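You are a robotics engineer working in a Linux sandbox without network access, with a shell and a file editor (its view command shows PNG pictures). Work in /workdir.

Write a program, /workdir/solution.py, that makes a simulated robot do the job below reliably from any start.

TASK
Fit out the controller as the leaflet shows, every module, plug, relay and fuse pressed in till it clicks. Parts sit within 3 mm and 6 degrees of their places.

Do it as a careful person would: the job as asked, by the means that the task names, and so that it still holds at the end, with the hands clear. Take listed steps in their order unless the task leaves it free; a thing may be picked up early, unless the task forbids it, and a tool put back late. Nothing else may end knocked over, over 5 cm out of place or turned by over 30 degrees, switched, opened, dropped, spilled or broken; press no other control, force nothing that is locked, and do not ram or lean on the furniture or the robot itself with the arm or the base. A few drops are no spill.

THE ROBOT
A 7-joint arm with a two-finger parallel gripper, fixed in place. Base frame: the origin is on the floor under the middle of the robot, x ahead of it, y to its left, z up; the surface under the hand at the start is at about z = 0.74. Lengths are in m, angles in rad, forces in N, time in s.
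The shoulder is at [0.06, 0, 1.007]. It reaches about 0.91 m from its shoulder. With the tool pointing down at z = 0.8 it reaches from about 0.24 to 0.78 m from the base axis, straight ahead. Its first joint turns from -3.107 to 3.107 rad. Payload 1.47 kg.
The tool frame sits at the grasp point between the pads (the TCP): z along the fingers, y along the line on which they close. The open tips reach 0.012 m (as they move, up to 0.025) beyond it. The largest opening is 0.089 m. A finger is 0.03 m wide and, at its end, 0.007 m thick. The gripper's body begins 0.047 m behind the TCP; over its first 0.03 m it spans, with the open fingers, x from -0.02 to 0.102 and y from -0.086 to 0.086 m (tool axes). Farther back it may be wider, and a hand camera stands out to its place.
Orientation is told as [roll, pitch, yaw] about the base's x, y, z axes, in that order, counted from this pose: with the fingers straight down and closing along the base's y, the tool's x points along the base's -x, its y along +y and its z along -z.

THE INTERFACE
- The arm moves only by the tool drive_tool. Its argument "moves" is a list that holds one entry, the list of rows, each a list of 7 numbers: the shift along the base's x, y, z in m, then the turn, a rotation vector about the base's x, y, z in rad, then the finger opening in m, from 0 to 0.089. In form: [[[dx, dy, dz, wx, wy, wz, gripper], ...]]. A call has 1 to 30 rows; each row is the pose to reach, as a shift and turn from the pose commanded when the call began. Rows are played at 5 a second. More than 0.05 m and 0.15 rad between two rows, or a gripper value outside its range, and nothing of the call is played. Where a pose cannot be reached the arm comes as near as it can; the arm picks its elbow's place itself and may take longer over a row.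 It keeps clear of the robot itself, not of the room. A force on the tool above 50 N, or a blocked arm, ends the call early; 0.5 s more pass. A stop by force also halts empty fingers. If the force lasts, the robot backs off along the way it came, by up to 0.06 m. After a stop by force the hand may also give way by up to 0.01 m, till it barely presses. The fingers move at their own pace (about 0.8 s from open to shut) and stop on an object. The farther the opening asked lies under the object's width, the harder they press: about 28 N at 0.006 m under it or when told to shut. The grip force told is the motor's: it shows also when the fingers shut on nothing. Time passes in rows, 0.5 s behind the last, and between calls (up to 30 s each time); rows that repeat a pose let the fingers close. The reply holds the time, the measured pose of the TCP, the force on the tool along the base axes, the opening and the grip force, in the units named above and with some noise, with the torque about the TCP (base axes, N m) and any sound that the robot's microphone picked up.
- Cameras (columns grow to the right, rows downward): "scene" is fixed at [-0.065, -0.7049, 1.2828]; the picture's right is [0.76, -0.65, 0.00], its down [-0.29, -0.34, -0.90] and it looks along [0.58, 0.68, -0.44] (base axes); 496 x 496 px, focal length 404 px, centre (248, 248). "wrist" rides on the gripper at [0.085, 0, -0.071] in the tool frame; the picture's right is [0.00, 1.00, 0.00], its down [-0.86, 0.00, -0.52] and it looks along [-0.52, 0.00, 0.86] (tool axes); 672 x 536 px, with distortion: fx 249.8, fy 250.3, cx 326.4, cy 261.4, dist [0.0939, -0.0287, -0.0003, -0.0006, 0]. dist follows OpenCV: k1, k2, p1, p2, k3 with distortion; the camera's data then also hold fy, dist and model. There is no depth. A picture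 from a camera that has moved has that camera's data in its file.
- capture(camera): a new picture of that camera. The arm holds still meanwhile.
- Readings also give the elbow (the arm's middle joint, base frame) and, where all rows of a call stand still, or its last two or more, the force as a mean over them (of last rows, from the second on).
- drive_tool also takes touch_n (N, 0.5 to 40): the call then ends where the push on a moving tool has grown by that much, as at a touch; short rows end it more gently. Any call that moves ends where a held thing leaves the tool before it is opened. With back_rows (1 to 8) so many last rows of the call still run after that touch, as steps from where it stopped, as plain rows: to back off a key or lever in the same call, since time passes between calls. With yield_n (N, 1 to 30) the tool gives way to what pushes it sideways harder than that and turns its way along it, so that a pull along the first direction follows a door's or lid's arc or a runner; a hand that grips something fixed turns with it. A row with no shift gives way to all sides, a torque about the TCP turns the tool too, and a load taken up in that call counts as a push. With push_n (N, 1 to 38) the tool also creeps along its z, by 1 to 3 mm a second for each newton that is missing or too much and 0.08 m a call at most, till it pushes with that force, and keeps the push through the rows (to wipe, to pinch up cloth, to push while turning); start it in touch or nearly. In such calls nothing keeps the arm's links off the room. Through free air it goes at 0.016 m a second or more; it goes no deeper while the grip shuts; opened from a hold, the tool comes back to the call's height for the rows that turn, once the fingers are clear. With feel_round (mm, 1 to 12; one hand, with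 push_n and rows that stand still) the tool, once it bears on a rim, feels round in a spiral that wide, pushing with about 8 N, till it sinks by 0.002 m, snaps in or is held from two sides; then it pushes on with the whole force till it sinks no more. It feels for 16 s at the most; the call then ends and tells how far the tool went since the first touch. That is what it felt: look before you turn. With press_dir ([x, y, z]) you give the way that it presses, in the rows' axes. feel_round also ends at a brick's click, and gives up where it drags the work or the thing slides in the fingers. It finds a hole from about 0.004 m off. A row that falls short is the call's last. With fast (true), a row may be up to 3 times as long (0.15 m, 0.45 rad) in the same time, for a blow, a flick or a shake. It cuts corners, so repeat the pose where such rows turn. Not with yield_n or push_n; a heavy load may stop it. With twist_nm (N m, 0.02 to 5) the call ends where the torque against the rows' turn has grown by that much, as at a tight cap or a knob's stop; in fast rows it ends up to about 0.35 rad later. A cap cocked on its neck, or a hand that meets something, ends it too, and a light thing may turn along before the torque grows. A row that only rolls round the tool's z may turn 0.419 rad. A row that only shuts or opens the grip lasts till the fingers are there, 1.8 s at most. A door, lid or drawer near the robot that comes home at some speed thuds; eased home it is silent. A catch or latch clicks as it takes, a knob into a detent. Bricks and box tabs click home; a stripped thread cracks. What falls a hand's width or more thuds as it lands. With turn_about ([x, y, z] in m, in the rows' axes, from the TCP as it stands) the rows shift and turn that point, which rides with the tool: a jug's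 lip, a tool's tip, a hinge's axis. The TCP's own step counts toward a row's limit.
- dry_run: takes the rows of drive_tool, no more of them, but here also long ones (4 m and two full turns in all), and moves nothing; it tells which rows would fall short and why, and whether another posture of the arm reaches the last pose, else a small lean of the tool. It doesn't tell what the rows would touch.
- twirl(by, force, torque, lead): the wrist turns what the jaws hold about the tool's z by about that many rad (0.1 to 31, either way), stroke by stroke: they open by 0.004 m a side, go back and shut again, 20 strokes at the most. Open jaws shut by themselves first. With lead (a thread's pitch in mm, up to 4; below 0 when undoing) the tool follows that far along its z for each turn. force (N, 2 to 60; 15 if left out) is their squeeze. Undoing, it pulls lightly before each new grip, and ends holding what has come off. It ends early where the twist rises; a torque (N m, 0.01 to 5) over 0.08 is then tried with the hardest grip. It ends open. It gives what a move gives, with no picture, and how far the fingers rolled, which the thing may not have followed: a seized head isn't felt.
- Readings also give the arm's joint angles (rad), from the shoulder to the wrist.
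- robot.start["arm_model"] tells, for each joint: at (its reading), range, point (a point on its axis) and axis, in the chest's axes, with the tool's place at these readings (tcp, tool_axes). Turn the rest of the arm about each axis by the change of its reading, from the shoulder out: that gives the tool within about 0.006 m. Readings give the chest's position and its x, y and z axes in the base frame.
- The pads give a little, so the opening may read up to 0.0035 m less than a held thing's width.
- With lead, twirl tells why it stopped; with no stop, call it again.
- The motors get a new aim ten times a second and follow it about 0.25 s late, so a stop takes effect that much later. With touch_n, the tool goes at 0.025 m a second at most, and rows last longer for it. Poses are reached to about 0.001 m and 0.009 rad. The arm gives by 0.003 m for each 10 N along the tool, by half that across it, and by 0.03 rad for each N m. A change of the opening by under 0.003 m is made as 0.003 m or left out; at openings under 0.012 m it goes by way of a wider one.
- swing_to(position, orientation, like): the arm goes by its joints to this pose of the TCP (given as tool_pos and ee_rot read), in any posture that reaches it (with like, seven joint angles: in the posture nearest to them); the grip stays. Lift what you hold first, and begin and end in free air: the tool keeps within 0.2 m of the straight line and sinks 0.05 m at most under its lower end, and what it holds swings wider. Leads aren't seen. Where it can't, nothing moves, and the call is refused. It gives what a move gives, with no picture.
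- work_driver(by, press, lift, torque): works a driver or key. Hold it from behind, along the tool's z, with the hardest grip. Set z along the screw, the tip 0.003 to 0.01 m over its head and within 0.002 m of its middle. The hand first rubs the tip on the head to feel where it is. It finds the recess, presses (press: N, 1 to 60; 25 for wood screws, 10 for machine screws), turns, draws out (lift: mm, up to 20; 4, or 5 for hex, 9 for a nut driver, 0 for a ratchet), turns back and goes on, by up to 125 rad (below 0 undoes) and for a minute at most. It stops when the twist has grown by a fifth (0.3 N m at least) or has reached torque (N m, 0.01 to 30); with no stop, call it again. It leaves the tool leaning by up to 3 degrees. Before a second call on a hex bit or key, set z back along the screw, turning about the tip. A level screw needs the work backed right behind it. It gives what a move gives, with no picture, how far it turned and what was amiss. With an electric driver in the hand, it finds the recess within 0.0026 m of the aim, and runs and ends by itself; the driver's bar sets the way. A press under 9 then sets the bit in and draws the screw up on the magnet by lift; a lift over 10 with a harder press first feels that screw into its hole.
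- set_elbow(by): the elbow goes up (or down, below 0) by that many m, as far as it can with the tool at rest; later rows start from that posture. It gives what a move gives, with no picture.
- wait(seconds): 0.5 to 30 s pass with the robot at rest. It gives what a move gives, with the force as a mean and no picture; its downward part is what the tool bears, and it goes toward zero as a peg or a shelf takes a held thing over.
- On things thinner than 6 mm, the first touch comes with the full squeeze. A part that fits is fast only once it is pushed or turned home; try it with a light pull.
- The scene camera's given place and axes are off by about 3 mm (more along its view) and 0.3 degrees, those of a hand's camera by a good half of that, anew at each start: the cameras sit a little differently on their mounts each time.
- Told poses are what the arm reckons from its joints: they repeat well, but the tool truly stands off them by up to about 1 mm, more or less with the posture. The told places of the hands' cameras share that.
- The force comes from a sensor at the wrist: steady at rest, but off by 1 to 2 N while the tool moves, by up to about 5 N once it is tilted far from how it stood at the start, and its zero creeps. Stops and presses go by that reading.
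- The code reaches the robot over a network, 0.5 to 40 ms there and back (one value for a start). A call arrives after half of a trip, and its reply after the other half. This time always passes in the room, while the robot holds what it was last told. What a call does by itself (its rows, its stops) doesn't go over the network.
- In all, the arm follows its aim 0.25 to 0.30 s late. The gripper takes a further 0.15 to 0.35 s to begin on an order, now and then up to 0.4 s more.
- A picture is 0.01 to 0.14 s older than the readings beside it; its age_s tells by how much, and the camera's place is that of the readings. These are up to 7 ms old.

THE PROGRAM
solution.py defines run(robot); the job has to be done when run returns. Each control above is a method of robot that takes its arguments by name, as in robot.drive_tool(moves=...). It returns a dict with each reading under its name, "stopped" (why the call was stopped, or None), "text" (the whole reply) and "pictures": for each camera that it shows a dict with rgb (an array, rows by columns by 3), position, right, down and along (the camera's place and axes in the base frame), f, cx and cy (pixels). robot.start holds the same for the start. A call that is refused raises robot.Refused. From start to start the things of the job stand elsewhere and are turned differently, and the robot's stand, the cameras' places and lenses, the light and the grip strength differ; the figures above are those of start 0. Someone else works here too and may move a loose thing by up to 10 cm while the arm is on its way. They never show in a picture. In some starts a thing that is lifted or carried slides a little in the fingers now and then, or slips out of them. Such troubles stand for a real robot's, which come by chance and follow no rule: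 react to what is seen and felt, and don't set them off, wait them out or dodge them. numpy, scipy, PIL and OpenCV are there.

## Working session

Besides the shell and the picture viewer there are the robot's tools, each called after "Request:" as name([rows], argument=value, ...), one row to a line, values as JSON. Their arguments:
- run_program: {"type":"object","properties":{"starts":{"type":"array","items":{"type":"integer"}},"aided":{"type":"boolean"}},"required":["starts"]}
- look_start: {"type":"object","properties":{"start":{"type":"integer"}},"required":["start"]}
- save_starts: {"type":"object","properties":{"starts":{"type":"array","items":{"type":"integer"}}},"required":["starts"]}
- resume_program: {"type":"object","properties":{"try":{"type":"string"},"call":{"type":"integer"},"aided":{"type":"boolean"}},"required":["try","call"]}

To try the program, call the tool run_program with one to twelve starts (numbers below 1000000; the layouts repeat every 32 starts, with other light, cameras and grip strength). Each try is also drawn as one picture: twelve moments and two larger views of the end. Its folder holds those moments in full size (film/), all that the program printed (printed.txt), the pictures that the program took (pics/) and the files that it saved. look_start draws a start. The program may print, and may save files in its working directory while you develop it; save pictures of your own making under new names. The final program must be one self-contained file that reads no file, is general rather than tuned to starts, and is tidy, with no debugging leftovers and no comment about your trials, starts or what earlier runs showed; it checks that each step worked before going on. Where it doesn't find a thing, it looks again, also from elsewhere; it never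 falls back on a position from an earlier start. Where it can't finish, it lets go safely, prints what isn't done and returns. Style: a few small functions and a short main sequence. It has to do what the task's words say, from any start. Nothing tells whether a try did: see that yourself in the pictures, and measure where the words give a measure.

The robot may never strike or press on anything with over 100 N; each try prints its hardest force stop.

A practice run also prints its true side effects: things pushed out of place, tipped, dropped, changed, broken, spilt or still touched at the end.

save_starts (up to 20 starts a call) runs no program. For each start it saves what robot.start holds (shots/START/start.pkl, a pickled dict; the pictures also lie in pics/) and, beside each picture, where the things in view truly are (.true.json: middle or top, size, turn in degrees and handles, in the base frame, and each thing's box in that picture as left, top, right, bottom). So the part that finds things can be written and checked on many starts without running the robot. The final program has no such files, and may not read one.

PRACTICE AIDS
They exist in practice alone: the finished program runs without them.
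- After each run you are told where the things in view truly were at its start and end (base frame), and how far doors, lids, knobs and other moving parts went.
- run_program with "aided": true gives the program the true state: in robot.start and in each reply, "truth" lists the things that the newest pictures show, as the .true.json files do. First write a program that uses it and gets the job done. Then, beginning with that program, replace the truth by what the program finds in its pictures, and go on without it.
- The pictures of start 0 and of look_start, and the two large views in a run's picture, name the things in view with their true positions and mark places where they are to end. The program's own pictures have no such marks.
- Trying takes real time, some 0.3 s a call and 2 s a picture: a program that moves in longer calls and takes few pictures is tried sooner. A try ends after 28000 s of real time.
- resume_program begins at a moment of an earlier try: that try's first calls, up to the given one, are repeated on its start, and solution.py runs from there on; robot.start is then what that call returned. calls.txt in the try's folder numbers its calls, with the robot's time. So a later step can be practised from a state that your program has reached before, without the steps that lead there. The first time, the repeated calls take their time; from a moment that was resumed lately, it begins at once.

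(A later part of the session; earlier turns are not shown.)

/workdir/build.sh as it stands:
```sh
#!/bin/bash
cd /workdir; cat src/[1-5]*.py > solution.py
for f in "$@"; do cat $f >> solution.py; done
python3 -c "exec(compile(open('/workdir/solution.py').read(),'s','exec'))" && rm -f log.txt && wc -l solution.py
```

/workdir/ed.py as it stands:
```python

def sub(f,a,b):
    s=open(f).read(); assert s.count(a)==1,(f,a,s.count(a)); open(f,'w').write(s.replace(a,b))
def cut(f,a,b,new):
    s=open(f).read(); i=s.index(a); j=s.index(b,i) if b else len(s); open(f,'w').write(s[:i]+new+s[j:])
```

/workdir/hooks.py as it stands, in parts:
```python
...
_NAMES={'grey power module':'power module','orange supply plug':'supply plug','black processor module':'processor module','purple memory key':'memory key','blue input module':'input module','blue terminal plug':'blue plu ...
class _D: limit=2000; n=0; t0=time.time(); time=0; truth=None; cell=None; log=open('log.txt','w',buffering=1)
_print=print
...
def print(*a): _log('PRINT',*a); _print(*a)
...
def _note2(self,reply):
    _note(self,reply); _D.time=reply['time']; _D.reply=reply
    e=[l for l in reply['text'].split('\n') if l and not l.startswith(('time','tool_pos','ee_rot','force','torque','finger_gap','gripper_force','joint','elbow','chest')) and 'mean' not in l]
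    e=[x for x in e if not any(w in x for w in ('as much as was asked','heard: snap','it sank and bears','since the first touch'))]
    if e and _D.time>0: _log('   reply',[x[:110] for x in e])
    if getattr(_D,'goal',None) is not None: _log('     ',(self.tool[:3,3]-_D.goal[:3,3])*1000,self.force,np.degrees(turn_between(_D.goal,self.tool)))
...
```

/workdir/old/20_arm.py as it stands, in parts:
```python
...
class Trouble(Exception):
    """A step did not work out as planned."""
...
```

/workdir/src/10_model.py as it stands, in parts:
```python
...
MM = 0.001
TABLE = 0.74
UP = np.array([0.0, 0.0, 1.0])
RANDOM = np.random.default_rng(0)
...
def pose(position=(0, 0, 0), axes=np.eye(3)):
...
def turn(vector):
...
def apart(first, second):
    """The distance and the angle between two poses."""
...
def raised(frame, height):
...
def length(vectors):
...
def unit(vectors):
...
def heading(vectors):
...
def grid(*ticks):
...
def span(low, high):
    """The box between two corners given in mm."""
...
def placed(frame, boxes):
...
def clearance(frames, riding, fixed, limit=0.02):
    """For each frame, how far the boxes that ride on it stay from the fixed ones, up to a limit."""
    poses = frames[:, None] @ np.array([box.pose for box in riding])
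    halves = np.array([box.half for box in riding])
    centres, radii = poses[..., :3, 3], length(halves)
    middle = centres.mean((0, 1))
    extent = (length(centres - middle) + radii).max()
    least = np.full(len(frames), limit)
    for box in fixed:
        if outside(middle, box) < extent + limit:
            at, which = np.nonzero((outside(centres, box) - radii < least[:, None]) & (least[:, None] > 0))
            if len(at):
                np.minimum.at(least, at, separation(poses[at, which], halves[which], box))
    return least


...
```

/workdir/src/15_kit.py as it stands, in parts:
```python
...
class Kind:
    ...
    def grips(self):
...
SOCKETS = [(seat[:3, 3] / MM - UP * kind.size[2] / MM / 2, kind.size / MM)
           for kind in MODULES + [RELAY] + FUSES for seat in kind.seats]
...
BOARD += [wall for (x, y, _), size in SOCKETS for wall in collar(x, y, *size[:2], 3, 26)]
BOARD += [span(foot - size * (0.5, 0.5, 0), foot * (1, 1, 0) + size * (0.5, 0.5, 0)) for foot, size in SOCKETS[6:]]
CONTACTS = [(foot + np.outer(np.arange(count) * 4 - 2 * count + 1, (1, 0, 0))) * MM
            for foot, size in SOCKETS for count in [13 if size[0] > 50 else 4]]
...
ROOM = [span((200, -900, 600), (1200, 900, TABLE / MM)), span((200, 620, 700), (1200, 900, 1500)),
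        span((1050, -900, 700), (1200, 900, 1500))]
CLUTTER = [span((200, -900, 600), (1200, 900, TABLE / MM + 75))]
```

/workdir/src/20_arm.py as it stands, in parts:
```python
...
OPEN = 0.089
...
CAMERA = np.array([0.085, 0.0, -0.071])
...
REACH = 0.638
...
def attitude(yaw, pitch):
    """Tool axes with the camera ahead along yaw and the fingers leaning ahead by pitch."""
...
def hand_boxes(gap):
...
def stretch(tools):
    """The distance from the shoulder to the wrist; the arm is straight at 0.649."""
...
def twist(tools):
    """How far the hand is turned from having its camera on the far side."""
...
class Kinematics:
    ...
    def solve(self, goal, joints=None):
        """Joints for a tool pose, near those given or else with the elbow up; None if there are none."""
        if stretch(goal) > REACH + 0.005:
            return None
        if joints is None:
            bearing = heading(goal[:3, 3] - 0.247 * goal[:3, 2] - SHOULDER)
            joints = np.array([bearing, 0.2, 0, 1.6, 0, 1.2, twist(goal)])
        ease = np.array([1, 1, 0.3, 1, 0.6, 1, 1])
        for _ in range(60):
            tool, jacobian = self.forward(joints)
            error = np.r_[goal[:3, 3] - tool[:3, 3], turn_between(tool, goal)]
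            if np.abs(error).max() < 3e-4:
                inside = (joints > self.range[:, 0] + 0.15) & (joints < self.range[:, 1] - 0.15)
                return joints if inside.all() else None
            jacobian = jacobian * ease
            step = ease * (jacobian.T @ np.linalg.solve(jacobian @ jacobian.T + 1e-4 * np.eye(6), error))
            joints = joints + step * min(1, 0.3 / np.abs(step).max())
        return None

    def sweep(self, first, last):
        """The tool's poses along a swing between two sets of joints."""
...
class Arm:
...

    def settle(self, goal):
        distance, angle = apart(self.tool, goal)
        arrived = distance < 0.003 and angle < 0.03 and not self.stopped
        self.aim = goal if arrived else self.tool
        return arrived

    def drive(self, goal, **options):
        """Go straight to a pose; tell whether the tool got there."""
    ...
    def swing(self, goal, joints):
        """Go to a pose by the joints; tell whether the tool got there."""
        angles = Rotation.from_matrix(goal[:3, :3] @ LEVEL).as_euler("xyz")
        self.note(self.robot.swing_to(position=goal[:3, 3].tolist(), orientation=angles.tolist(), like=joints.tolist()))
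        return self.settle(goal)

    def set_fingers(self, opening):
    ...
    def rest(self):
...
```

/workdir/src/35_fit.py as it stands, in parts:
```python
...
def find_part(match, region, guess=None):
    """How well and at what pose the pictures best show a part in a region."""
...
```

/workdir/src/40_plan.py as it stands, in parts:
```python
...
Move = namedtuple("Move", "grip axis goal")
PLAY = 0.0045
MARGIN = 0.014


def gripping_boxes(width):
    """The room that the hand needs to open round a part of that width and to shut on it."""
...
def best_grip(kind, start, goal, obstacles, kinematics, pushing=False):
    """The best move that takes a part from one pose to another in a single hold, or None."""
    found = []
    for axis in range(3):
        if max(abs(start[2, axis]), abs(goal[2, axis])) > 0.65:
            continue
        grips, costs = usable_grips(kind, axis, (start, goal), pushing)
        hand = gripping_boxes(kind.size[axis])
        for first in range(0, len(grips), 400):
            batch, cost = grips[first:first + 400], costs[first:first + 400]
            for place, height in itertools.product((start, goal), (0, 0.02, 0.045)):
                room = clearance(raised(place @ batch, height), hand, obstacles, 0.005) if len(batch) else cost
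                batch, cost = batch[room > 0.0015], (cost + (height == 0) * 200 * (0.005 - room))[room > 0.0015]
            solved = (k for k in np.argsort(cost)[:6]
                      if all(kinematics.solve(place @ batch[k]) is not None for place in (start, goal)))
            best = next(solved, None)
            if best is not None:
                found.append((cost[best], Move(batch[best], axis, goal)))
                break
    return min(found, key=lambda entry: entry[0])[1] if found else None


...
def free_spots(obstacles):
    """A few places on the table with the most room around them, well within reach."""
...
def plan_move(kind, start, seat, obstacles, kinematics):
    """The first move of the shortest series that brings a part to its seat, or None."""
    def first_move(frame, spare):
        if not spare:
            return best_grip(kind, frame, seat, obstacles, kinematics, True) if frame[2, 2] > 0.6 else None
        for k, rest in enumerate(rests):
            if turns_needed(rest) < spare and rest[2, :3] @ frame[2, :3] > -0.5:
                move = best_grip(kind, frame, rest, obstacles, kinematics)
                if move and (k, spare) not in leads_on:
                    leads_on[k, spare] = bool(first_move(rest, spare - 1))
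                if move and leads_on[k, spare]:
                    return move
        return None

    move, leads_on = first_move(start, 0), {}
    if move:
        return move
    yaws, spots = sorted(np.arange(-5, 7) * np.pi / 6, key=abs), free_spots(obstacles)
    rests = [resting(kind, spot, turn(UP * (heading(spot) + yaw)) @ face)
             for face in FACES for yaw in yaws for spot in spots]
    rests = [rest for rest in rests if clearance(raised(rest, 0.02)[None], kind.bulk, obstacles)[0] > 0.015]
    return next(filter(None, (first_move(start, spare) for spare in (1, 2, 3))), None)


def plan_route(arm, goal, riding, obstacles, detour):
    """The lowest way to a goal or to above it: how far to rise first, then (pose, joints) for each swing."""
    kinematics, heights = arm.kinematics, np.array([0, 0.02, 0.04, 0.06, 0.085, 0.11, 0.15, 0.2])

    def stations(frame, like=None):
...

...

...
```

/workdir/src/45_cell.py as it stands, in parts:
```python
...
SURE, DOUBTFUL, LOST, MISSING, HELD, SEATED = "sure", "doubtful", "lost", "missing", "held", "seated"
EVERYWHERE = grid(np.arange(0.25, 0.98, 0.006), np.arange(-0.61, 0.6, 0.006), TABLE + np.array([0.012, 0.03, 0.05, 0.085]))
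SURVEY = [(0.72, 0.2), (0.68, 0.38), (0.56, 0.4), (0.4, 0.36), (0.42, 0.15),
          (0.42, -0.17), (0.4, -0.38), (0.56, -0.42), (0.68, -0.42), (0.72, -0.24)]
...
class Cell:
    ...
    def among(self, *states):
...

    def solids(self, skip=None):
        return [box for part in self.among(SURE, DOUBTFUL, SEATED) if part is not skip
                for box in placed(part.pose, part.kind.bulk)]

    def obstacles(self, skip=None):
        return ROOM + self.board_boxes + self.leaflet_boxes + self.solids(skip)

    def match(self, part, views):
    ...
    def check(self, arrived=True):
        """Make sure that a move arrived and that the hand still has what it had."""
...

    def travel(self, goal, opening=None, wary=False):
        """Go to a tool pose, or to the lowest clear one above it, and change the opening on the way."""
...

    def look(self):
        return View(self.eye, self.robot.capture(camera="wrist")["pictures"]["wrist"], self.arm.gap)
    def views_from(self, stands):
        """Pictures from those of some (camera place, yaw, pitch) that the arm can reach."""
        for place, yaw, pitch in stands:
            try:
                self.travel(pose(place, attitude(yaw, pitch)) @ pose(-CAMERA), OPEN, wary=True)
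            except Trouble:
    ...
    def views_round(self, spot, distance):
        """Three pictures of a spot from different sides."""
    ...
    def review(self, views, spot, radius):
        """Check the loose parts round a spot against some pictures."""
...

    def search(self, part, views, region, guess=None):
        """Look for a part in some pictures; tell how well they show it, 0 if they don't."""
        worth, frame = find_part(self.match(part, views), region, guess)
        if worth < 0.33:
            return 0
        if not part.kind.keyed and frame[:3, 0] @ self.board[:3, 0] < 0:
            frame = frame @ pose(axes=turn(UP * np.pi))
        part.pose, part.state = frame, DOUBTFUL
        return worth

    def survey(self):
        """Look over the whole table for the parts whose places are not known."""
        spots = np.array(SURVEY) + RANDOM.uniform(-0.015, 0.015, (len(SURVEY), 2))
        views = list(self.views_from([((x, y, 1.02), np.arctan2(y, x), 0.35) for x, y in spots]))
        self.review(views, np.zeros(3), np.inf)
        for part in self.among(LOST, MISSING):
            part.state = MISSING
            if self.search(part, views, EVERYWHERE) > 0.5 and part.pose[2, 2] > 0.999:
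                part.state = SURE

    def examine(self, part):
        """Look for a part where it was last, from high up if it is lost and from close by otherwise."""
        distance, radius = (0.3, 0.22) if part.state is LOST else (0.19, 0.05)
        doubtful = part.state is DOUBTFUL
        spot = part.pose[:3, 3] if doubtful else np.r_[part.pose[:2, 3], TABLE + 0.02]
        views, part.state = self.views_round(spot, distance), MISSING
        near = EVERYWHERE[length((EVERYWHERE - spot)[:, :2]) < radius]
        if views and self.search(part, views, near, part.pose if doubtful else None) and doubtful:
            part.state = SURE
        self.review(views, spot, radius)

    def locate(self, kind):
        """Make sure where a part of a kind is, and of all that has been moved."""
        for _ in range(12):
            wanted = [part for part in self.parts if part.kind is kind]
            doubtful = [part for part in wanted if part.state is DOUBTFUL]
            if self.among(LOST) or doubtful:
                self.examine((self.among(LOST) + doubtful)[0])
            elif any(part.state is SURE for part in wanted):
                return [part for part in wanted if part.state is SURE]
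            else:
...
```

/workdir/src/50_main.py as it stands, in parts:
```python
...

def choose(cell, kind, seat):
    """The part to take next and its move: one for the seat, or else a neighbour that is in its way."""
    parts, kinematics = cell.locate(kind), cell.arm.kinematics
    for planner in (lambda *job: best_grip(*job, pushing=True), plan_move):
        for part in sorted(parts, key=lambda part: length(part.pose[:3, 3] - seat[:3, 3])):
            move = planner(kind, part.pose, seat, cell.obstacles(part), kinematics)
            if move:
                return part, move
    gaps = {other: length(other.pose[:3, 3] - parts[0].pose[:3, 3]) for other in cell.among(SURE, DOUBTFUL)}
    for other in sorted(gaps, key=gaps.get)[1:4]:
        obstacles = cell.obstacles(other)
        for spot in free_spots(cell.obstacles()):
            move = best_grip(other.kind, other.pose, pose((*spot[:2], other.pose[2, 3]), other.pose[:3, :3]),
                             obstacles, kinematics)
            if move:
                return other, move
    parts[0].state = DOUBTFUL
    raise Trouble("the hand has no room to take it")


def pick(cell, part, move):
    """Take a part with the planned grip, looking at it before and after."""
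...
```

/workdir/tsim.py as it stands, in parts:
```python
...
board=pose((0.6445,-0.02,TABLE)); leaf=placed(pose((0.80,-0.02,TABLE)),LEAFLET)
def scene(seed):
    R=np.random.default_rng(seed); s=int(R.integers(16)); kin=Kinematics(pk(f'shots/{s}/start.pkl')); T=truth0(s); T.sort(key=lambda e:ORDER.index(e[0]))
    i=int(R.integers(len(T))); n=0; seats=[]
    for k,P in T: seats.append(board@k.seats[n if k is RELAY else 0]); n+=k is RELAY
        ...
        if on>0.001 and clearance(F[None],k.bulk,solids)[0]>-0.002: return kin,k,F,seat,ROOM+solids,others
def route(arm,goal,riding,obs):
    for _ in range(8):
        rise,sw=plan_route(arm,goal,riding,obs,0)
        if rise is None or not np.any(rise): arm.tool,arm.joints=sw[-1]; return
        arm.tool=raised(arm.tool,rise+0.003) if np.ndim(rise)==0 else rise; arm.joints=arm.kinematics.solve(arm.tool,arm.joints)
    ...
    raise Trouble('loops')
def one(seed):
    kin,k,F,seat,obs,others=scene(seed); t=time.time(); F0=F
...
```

```bash
cd /workdir && python3 - <<'EOF'
from ed import *
cut('src/40_plan.py','def plan_route(',None,'''def stations(kinematics, frame, riding, obstacles, like=None):
    """The poses above a tool pose, or above it and nearer the base, at which a swing may begin or end."""
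    rises, retreats = np.transpose(WAYS_OUT)
    aboves, back = raised(frame, rises[:, None]), UP - unit(frame[:3, 3] * (1, 1, 0))
    between, ends = (pose(np.outer(retreats * share, back)) @ aboves for share in (0.4, 1))
    free = (clearance(between, riding, obstacles) > 2 * MM) & (clearance(ends, riding, obstacles) > MARGIN + 2 * MM)
    found = [Station(aboves[k], ends[k], kinematics.solve(ends[k], like)) for k in np.flatnonzero(free)]
    return [station for station in found if station.joints is not None]


def plan_route(arm, goal, riding, obstacles, detour):
    """The stations of the lowest clear way from the tool to a goal; a detour goes by higher ones."""
    kinematics = arm.kinematics

    def clear(first, last):
        return clearance(kinematics.sweep(first.joints, last.joints), riding, obstacles, MARGIN + MM).min() > MARGIN

    def hub(share, radius, height):
        bearing = (1 - share) * heading(arm.tool[:3, 3]) + share * heading(goal[:3, 3])
        frame = pose((radius * np.cos(bearing), radius * np.sin(bearing), TABLE + height), attitude(bearing, 0.15))
        return Station(frame, frame, kinematics.solve(frame))

    starts = stations(kinematics, arm.tool, riding, obstacles, arm.joints)
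    ends = stations(kinematics, goal, riding, obstacles)
    pairs = sorted(itertools.product(starts, ends), key=lambda pair: pair[0].pose[2, 3] + pair[1].pose[2, 3])
    for pair in pairs[:0 if detour else 30]:
        if clear(*pair):
            return pair
    for shares, place in list(itertools.product(([0.5], [0, 1]), HUBS))[2 * max(detour - 1, 0):]:
        hubs = [hub(share, *place) for share in shares]
        first = next((start for start in starts if clear(start, hubs[0])), None)
        last = next((end for end in ends if clear(hubs[-1], end)), None)
        if first and last:
            return first, *hubs, last
    raise Trouble("there is no clear way")


''')
sub('src/40_plan.py','''PLAY = 0.0045
MARGIN = 0.014
''','''Station = namedtuple("Station", "above pose joints")
PLAY = 0.0045
MARGIN = 0.014
WAYS_OUT = [(0, 0), (0.02, 0), (0.04, 0), (0.06, 0), (0.085, 0), (0.11, 0), (0.15, 0), (0.2, 0),
            (0.055, 0.04), (0.055, 0.08), (0.055, 0.13)]
HUBS = [(0.45, 0.21), (0.55, 0.21), (0.42, 0.3)]
''')
sub('src/40_plan.py','''    if move:
        return move
    yaws''','''    if move or not best_grip(kind, start, start, obstacles, kinematics):
        return move
    yaws''')
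sub('src/20_arm.py','''        if joints is None:
            bearing''','''        margin = 0.15 if joints is None else 0.03
        if joints is None:
            bearing''')
sub('src/20_arm.py','''(joints > self.range[:, 0] + 0.15) & (joints < self.range[:, 1] - 0.15)''','''(joints > self.range[:, 0] + margin) & (joints < self.range[:, 1] - margin)''')
cut('tsim.py','def route(','def one(','''def route(arm,goal,riding,obs):
    r=plan_route(arm,goal,riding,obs,0); arm.tool=r[-1].above; arm.joints=arm.kinematics.solve(arm.tool,r[-1].joints)
    if arm.joints is None: raise Trouble('above unsolved')
''')
sub('tsim.py','''def scene(seed):
''','''def scene(seed):
    RANDOM.bit_generator.state=np.random.default_rng(seed).bit_generator.state
''')
EOF
export OMP_NUM_THREADS=1 OPENBLAS_NUM_THREADS=1; time python3 tsim.py r 0 200
```

```text
36 input module NOPLAN 1 0s [-23.0, 32.0, 66.0] [-0.97, 0.24, -0.03] r0.62
37 green plug ok 3 15s [-112.0, 192.0, 20.0] [0.99, 0.0, 0.15] r0.56
48 supply plug NOPLAN 1 0s [-6.0, 100.0, 30.0] [-1.0, -0.0, 0.0] r0.64
52 red plug NOPLAN 1 0s [-10.0, -119.0, 29.0] [0.0, 0.0, -1.0] r0.65
67 supply plug ok 3 16s [-164.0, -125.0, 14.0] [1.0, -0.0, 0.0] r0.50
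75 output module NOPLAN 1 0s [40.0, -418.0, 14.0] [0.0, -1.0, 0.0] r0.81
84 green plug NOPLAN 1 1s [-81.0, -92.0, 16.0] [-0.0, -0.0, -1.0] r0.57
85 power module NOPLAN 1 0s [46.0, 426.0, 42.0] [-1.0, -0.0, -0.0] r0.80
120 2 A fuse NOPLAN 1 0s [-68.0, -162.0, 21.0] [-0.16, 0.97, 0.16] r0.60
154 red plug NOPLAN 1 1s [-51.0, -126.0, 29.0] [0.0, -0.0, 1.0] r0.61
158 relay ok 3 16s [-74.0, -119.0, 17.0] [-1.0, -0.0, -0.0] r0.59
166 green plug NOPLAN 1 0s [11.0, -13.0, 80.0] [-0.0, 1.0, -0.0] r0.66
174 relay ok 4 35s [-134.0, 85.0, 21.0] [-0.0, -0.0, -1.0] r0.51
187 analogue module NOPLAN 1 0s [159.0, -313.0, 14.0] [0.0, 1.0, 0.0] r0.87
190 blue plug NOPLAN 1 1s [-80.0, 122.0, 16.0] [-0.0, 0.0, 1.0] r0.57
185 output module ok 3 19s [71.0, -424.0, 35.0] [-0.0, 0.0, -1.0] r0.84
196 1 A fuse ok 3 16s [-160.0, -58.0, 14.0] [1.0, -0.0, 0.0] r0.49
Counter({('ok', 3, 1): 43, ('ok', 3, 0): 43, ('ok', 2, 1): 41, ('ok', 2, 0): 32, ('ok', 1, 0): 16, ('ok', 1, 1): 13, ('NOPLAN', 1, 0): 8, ('NOPLAN', 1, 1): 3, ('ok', 4, 0): 1})
real	5m13.615s
user	9m28.064s
sys	0m4.333s
```

```bash
cd /workdir && cat > tsim3.py <<'EOF'
from tsim import *
for s in map(int,sys.argv[1:]):
    kin,k,F,seat,obs,others=scene(s); print(s,k.name,(F[:3,3]*1000).round(),'x-axis',np.degrees(heading(F[:3,0])).round(),'z-axis',np.degrees(heading(F[:3,2])).round(),'bearing',np.degrees(heading(F[:3,3])).round())
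    for axis in range(3):
        if abs(F[2,axis])>0.65: continue
        g=k.grips[axis].tools; T=F@g; T=T[T[:,2,2]<-0.42]
        far=np.maximum(stretch(T),stretch(raised(T,0.06))); tw=abs(twist(T))
        cl=np.min([clearance(raised(T,h),gripping_boxes(k.size[axis]),obs,0.01) for h in (0,0.02,0.045)],0)
        ok=(far<REACH)&(tw<2.8)
        print('  axis',axis,len(T),'reachable',ok.sum(),'best clearance',(cl[ok].max()*1000).round(1) if ok.any() else None,'| clear',(cl>0.0015).sum(),'least stretch',far[cl>0.0015].min().round(3) if (cl>0.0015).any() else None, stretch(T)[cl>0.0015].min().round(3) if (cl>0.0015).any() else None, 'tw',tw[cl>0.0015].min().round(1) if (cl>0.0015).any() else None)
EOF
python3 tsim3.py 75 85 187 84 120 190 166 36 154
```

```text
75 output module [ 685. -438.  754.] x-axis -23.0 z-axis 67.0 bearing -33.0
  axis 0 1446 reachable 0 best clearance None | clear 511 least stretch 0.671 0.671 tw 1.2
  axis 2 228 reachable 0 best clearance None | clear 87 least stretch 0.738 0.734 tw 0.2
85 power module [691. 406. 782.] x-axis 138.0 z-axis -42.0 bearing 30.0
  axis 1 7352 reachable 0 best clearance None | clear 4020 least stretch 0.648 0.647 tw 1.1/workdir/src/10_model.py:121: RuntimeWarning: Mean of empty slice.
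  middle = centres.mean((0, 1))
numpy/_core/_methods.py:136: RuntimeWarning: invalid value encountered in divide
  ret = um.true_divide(
Traceback (most recent call last):
  File "/workdir/tsim3.py", line 8, in <module>
    cl=np.min([clearance(raised(T,h),gripping_boxes(k.size[axis]),obs,0.01) for h in (0,0.02,0.045)],0)
               ~~~~~~~~~^^^^^^^^^^^^^^^^^^^^^^^^^^^^^^^^^^^^^^^^^^^^^^^^^^^
  File "/workdir/src/10_model.py", line 122, in clearance
    extent = (length(centres - middle) + radii).max()
ValueError: zero-size array to reduction operation maximum which has no identity
```

```bash
cd /workdir && python3 - <<'EOF'
from ed import *
sub('src/10_model.py','''    poses = frames[:, None] @ np.array([box.pose for box in riding])
''','''    if not len(frames):
        return np.zeros(0)
    poses = frames[:, None] @ np.array([box.pose for box in riding])
''')
sub('src/40_plan.py',''', hand, obstacles, 0.005) if len(batch) else cost''',''', hand, obstacles, 0.005)''')
EOF
python3 tsim3.py 85 187 84 120 190 166 36 154
```

```text
85 power module [691. 406. 782.] x-axis 138.0 z-axis -42.0 bearing 30.0
  axis 1 7352 reachable 0 best clearance None | clear 4020 least stretch 0.648 0.647 tw 1.1
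  axis 2 0 reachable 0 best clearance None | clear 0 least stretch None None tw None
187 analogue module [ 803. -333.  754.] x-axis -52.0 z-axis -142.0 bearing -23.0
  axis 0 1444 reachable 0 best clearance None | clear 616 least stretch 0.668 0.668 tw 1.0
  axis 2 228 reachable 0 best clearance None | clear 87 least stretch 0.785 0.781 tw 0.4
84 green plug [ 564. -112.  756.] x-axis -120.0 z-axis -28.0 bearing -11.0
  axis 0 2534 reachable 1560 best clearance -0.0 | clear 0 least stretch None None tw None
  axis 1 5088 reachable 5088 best clearance -0.1 | clear 0 least stretch None None tw None
120 2 A fuse [ 576. -182.  761.] x-axis 134.0 z-axis 46.0 bearing -18.0
  axis 0 2832 reachable 2832 best clearance -0.0 | clear 0 least stretch None None tw None
  axis 2 2828 reachable 1915 best clearance -0.0 | clear 0 least stretch None None tw None
190 blue plug [565. 102. 756.] x-axis -51.0 z-axis -137.0 bearing 10.0
  axis 0 2540 reachable 2158 best clearance -0.0 | clear 0 least stretch None None tw None
  axis 1 5090 reachable 5090 best clearance -0.0 | clear 0 least stretch None None tw None
166 green plug [656. -33. 820.] x-axis -125.0 z-axis 145.0 bearing -3.0
  axis 0 2482 reachable 1672 best clearance -0.0 | clear 0 least stretch None None tw None
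  axis 2 3438 reachable 2612 best clearance -0.0 | clear 0 least stretch None None tw None
36 input module [621.  12. 806.] x-axis -90.0 z-axis 172.0 bearing 1.0
  axis 1 7060 reachable 3508 best clearance -0.0 | clear 0 least stretch None None tw None
  axis 2 0 reachable 0 best clearance None | clear 0 least stretch None None tw None
154 red plug [ 593. -146.  769.] x-axis 45.0 z-axis 137.0 bearing -14.0
  axis 0 2540 reachable 1978 best clearance -0.1 | clear 0 least stretch None None tw None
  axis 1 5090 reachable 4684 best clearance 1.3 | clear 0 least stretch None None tw None
```

```bash
cd /workdir && python3 - <<'EOF'
from ed import *
sub('src/40_plan.py','''def stations(kinematics, frame, riding, obstacles, like=None):
    """The poses above a tool pose, or above it and nearer the base, at which a swing may begin or end."""
    rises, retreats = np.transpose(WAYS_OUT)
    aboves, back = raised(frame, rises[:, None]), UP - unit(frame[:3, 3] * (1, 1, 0))
    between, ends = (pose(np.outer(retreats * share, back)) @ aboves for share in (0.4, 1))
    free = (clearance(between, riding, obstacles) > 2 * MM) & (clearance(ends, riding, obstacles) > MARGIN + 2 * MM)
    found = [Station(aboves[k], ends[k], kinematics.solve(ends[k], like)) for k in np.flatnonzero(free)]
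    return [station for station in found if station.joints is not None]


def plan_route(arm, goal, riding, obstacles, detour):
    """The stations of the lowest clear way from the tool to a goal; a detour goes by higher ones."""
    kinematics = arm.kinematics

    def clear(first, last):
        return clearance(kinematics.sweep(first.joints, last.joints), riding, obstacles, MARGIN + MM).min() > MARGIN
''','''def plan_route(arm, goal, riding, obstacles, floor, detour):
    """The stations of the lowest clear way to above a goal, swinging over a floor; a detour takes a later choice."""
    kinematics, avoided = arm.kinematics, obstacles + [span((200, -900, 600), (1200, 900, floor / MM))]

    def clear(first, last):
        return clearance(kinematics.sweep(first.joints, last.joints), riding, avoided, MARGIN + MM).min() > MARGIN

    def stations(frame, like=None):
        rises, retreats = np.transpose(WAYS_OUT)
        aboves, back = raised(frame, rises[:, None]), UP - unit(frame[:3, 3] * (1, 1, 0))
        between, poses = (pose(np.outer(retreats * share, back)) @ aboves for share in (0.4, 1))
        free = (clearance(between, riding, obstacles) > 2 * MM) & (clearance(poses, riding, avoided) > MARGIN + 2 * MM)
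        found = [Station(aboves[k], poses[k], kinematics.solve(poses[k], like)) for k in np.flatnonzero(free)]
        return [station for station in found if station.joints is not None]
''')
sub('src/40_plan.py','''    starts = stations(kinematics, arm.tool, riding, obstacles, arm.joints)
    ends = stations(kinematics, goal, riding, obstacles)
''','''    starts, ends = stations(arm.tool, arm.joints), stations(goal)
''')
sub('src/15_kit.py','''CLUTTER = [span((200, -900, 600), (1200, 900, TABLE / MM + 75))]
''','')
sub('tsim.py','plan_route(arm,goal,riding,obs,0)','plan_route(arm,goal,riding,obs,TABLE,0)')
cut('src/45_cell.py','    def travel(','    def look(','''    def travel(self, goal, opening=None, floor=TABLE):
        """Go to a tool pose, or to the lowest clear one above it, and change the opening on the way."""
        arm, hold = self.arm, self.hold
        riding = hand_boxes(arm.gap) + (placed(hold.held, hold.part.kind.bulk) if hold else hand_boxes(opening))
        for detour in range(4):
            first, *others = plan_route(arm, goal, riding, self.obstacles(), floor, detour)
            for frame in (first.above, first.pose):
                self.check(apart(arm.tool, frame)[0] < 2 * MM or arm.drive(frame))
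            if not hold and opening != arm.opening:
                arm.set_fingers(opening)
            try:
                for station in others:
                    self.check(arm.swing(station.pose, station.joints))
            except self.robot.Refused:
                continue
            arm.rest()
            return self.check(apart(arm.tool, station.above)[0] < 0.02 or arm.drive(station.above))
        raise Trouble("there is no clear way")

''')
sub('src/45_cell.py','''@ pose(-CAMERA), OPEN, wary=True)''','''@ pose(-CAMERA), OPEN, floor)''')
sub('src/45_cell.py','''that the arm can reach."""
''','''that the arm can reach."""
        floor = TABLE + (0.13 if self.among(LOST) else 0.075)
''')
sub('src/20_arm.py','''    def settle(self, goal):
        distance, angle = apart(self.tool, goal)
        arrived = distance < 0.003 and angle < 0.03 and not self.stopped
''','''    def settle(self, goal, slack=0.003):
        distance, angle = apart(self.tool, goal)
        arrived = distance < slack and angle < 10 * slack and not self.stopped
''')
sub('src/20_arm.py','''like=joints.tolist()))
        return self.settle(goal)''','''like=joints.tolist()))
        return self.settle(goal, 0.025)''')
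cut('src/45_cell.py','    def search(',None,'''    def search(self, part, views, region, guess=None):
        """Take a part to be where some pictures show it best; tell how well they do."""
        worth, frame = find_part(self.match(part, views), region, guess)
        if worth > HINT:
            backward = not part.kind.keyed and frame[:3, 0] @ self.board[:3, 0] < 0
            part.pose = frame @ pose(axes=turn(UP * np.pi * backward))
        part.state = DOUBTFUL if worth > 0.32 else MISSING
        return worth

    def survey(self):
        """Look over the whole table for the parts whose places are not known."""
        spots = np.array(SURVEY) + RANDOM.uniform(-0.02, 0.02, (len(SURVEY), 2))
        views = list(self.views_from([((x, y, 1.02), np.arctan2(y, x), 0.35) for x, y in spots]))
        self.review(views, np.zeros(3), np.inf)
        for part in self.among(LOST, MISSING):
            worth = self.search(part, views, EVERYWHERE)
            if worth > 0.5 and part.pose[2, 2] > 0.999:
                part.state = SURE
            elif worth > HINT and part.state is MISSING:
                part.state = LOST

    def examine(self, part):
        """Look for a part where it was last, from high up if it is lost and from close by otherwise."""
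        doubtful = part.state is DOUBTFUL
        distance, radius = (0.19, 0.05) if doubtful else (0.3, 0.26)
        spot = part.pose[:3, 3] if doubtful else np.r_[part.pose[:2, 3], TABLE + 0.02]
        views, part.state = self.views_round(spot, distance), MISSING
        if views:
            self.search(part, views, EVERYWHERE[length((EVERYWHERE - spot)[:, :2]) < radius], part.pose if doubtful else None)
        if doubtful and part.state is DOUBTFUL:
            part.state = SURE
        self.review(views, spot, radius)

    def locate(self, kind):
        """The loose parts of a kind, once their places are sure and all else has been looked for."""
        wanted, surveys = [part for part in self.parts if part.kind is kind], 0
        for _ in range(40):
            unclear = self.among(LOST) + [part for part in wanted if part.state is DOUBTFUL]
            sure = [part for part in wanted if part.state is SURE]
            if unclear:
                self.examine(unclear[0])
            elif sure and (surveys or not self.among(MISSING)):
                return sure
            elif surveys < 2:
                surveys += 1
                self.survey()
        raise Trouble("it is nowhere to be seen")


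''')
sub('src/45_cell.py','''EVERYWHERE = grid(np.arange(0.25, 0.98, 0.006)''','''HINT = 0.18
EVERYWHERE = grid(np.arange(0.25, 0.93, 0.006)''')
cut('src/50_main.py','def choose(','def pick(','''def choose(cell, kind, seat):
    """The part to take next and its move: one for the seat, or else a neighbour that is in its way."""
    kinematics = cell.arm.kinematics
    parts = sorted(cell.locate(kind), key=lambda part: length(part.pose[:3, 3] - seat[:3, 3]))
    for part in parts:
        move = plan_move(kind, part.pose, seat, cell.obstacles(part), kinematics)
        if move:
            return part, move
    part, others = parts[0], cell.among(SURE, DOUBTFUL)
    if best_grip(kind, part.pose, part.pose, cell.obstacles(*others), kinematics):
        for other in sorted(others, key=lambda other: length(other.pose[:3, 3] - part.pose[:3, 3]))[1:4]:
            for spot in free_spots(cell.obstacles()):
                aside = pose((*spot[:2], other.pose[2, 3]), other.pose[:3, :3])
                move = best_grip(other.kind, other.pose, aside, cell.obstacles(other), kinematics)
                if move:
                    return other, move
    part.state = DOUBTFUL
    raise Trouble("the hand has no room to take it")


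''')
sub('src/45_cell.py','''    def solids(self, skip=None):
        return [box for part in self.among(SURE, DOUBTFUL, SEATED) if part is not skip''','''    def solids(self, *skipped):
        return [box for part in self.among(SURE, DOUBTFUL, SEATED) if part not in skipped''')
sub('src/45_cell.py','''    def obstacles(self, skip=None):
        return ROOM + self.board_boxes + self.leaflet_boxes + self.solids(skip)''','''    def obstacles(self, *skipped):
        return ROOM + self.board_boxes + self.leaflet_boxes + self.solids(*skipped)''')
sub('hooks.py',"""'since the first touch'))]""","""'since the first touch','stops so far'))]""")
sub('hooks.py','limit=2000','limit=2700')
EOF
grep -n "BOARD\[" src/*.py; ./build.sh hooks.py; ls -d runs/*/pics pics 2>/dev/null
```

```text
src/35_fit.py:264:    blockers, step = view.hand + placed(board, BOARD[2:]), 0.2 * MM
1379 solution.py
pics
runs/002_start1/pics
runs/003_start4/pics
runs/004_start4/pics
runs/005_start4/pics
runs/006_start4/pics
runs/007_start4/pics
runs/008_start0/pics
runs/008_start1/pics
runs/008_start12/pics
runs/008_start2/pics
runs/008_start3/pics
runs/008_start5/pics
runs/008_start6/pics
runs/008_start8/pics
runs/009_start1/pics
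runs/010_start1/pics
runs/011_start0/pics
runs/011_start2/pics
runs/011_start3/pics
runs/011_start6/pics
runs/011_start7/pics
runs/011_start9/pics
```

```bash
cd /workdir && python3 - <<'EOF'
from ed import *
sub('src/15_kit.py','''BOARD += [span(foot - size * (0.5, 0.5, 0), foot * (1, 1, 0) + size * (0.5, 0.5, 0)) for foot, size in SOCKETS[6:]]
''','''BOARD += [span((x - 14, y - size[1] / 2, 3), (x + 14, y + size[1] / 2, z - 0.2)) for (x, y, z), size in SOCKETS[6:]]
''')
EOF
rm -rf runs/*/pics; ./build.sh hooks.py
```

```text
1379 solution.py
```

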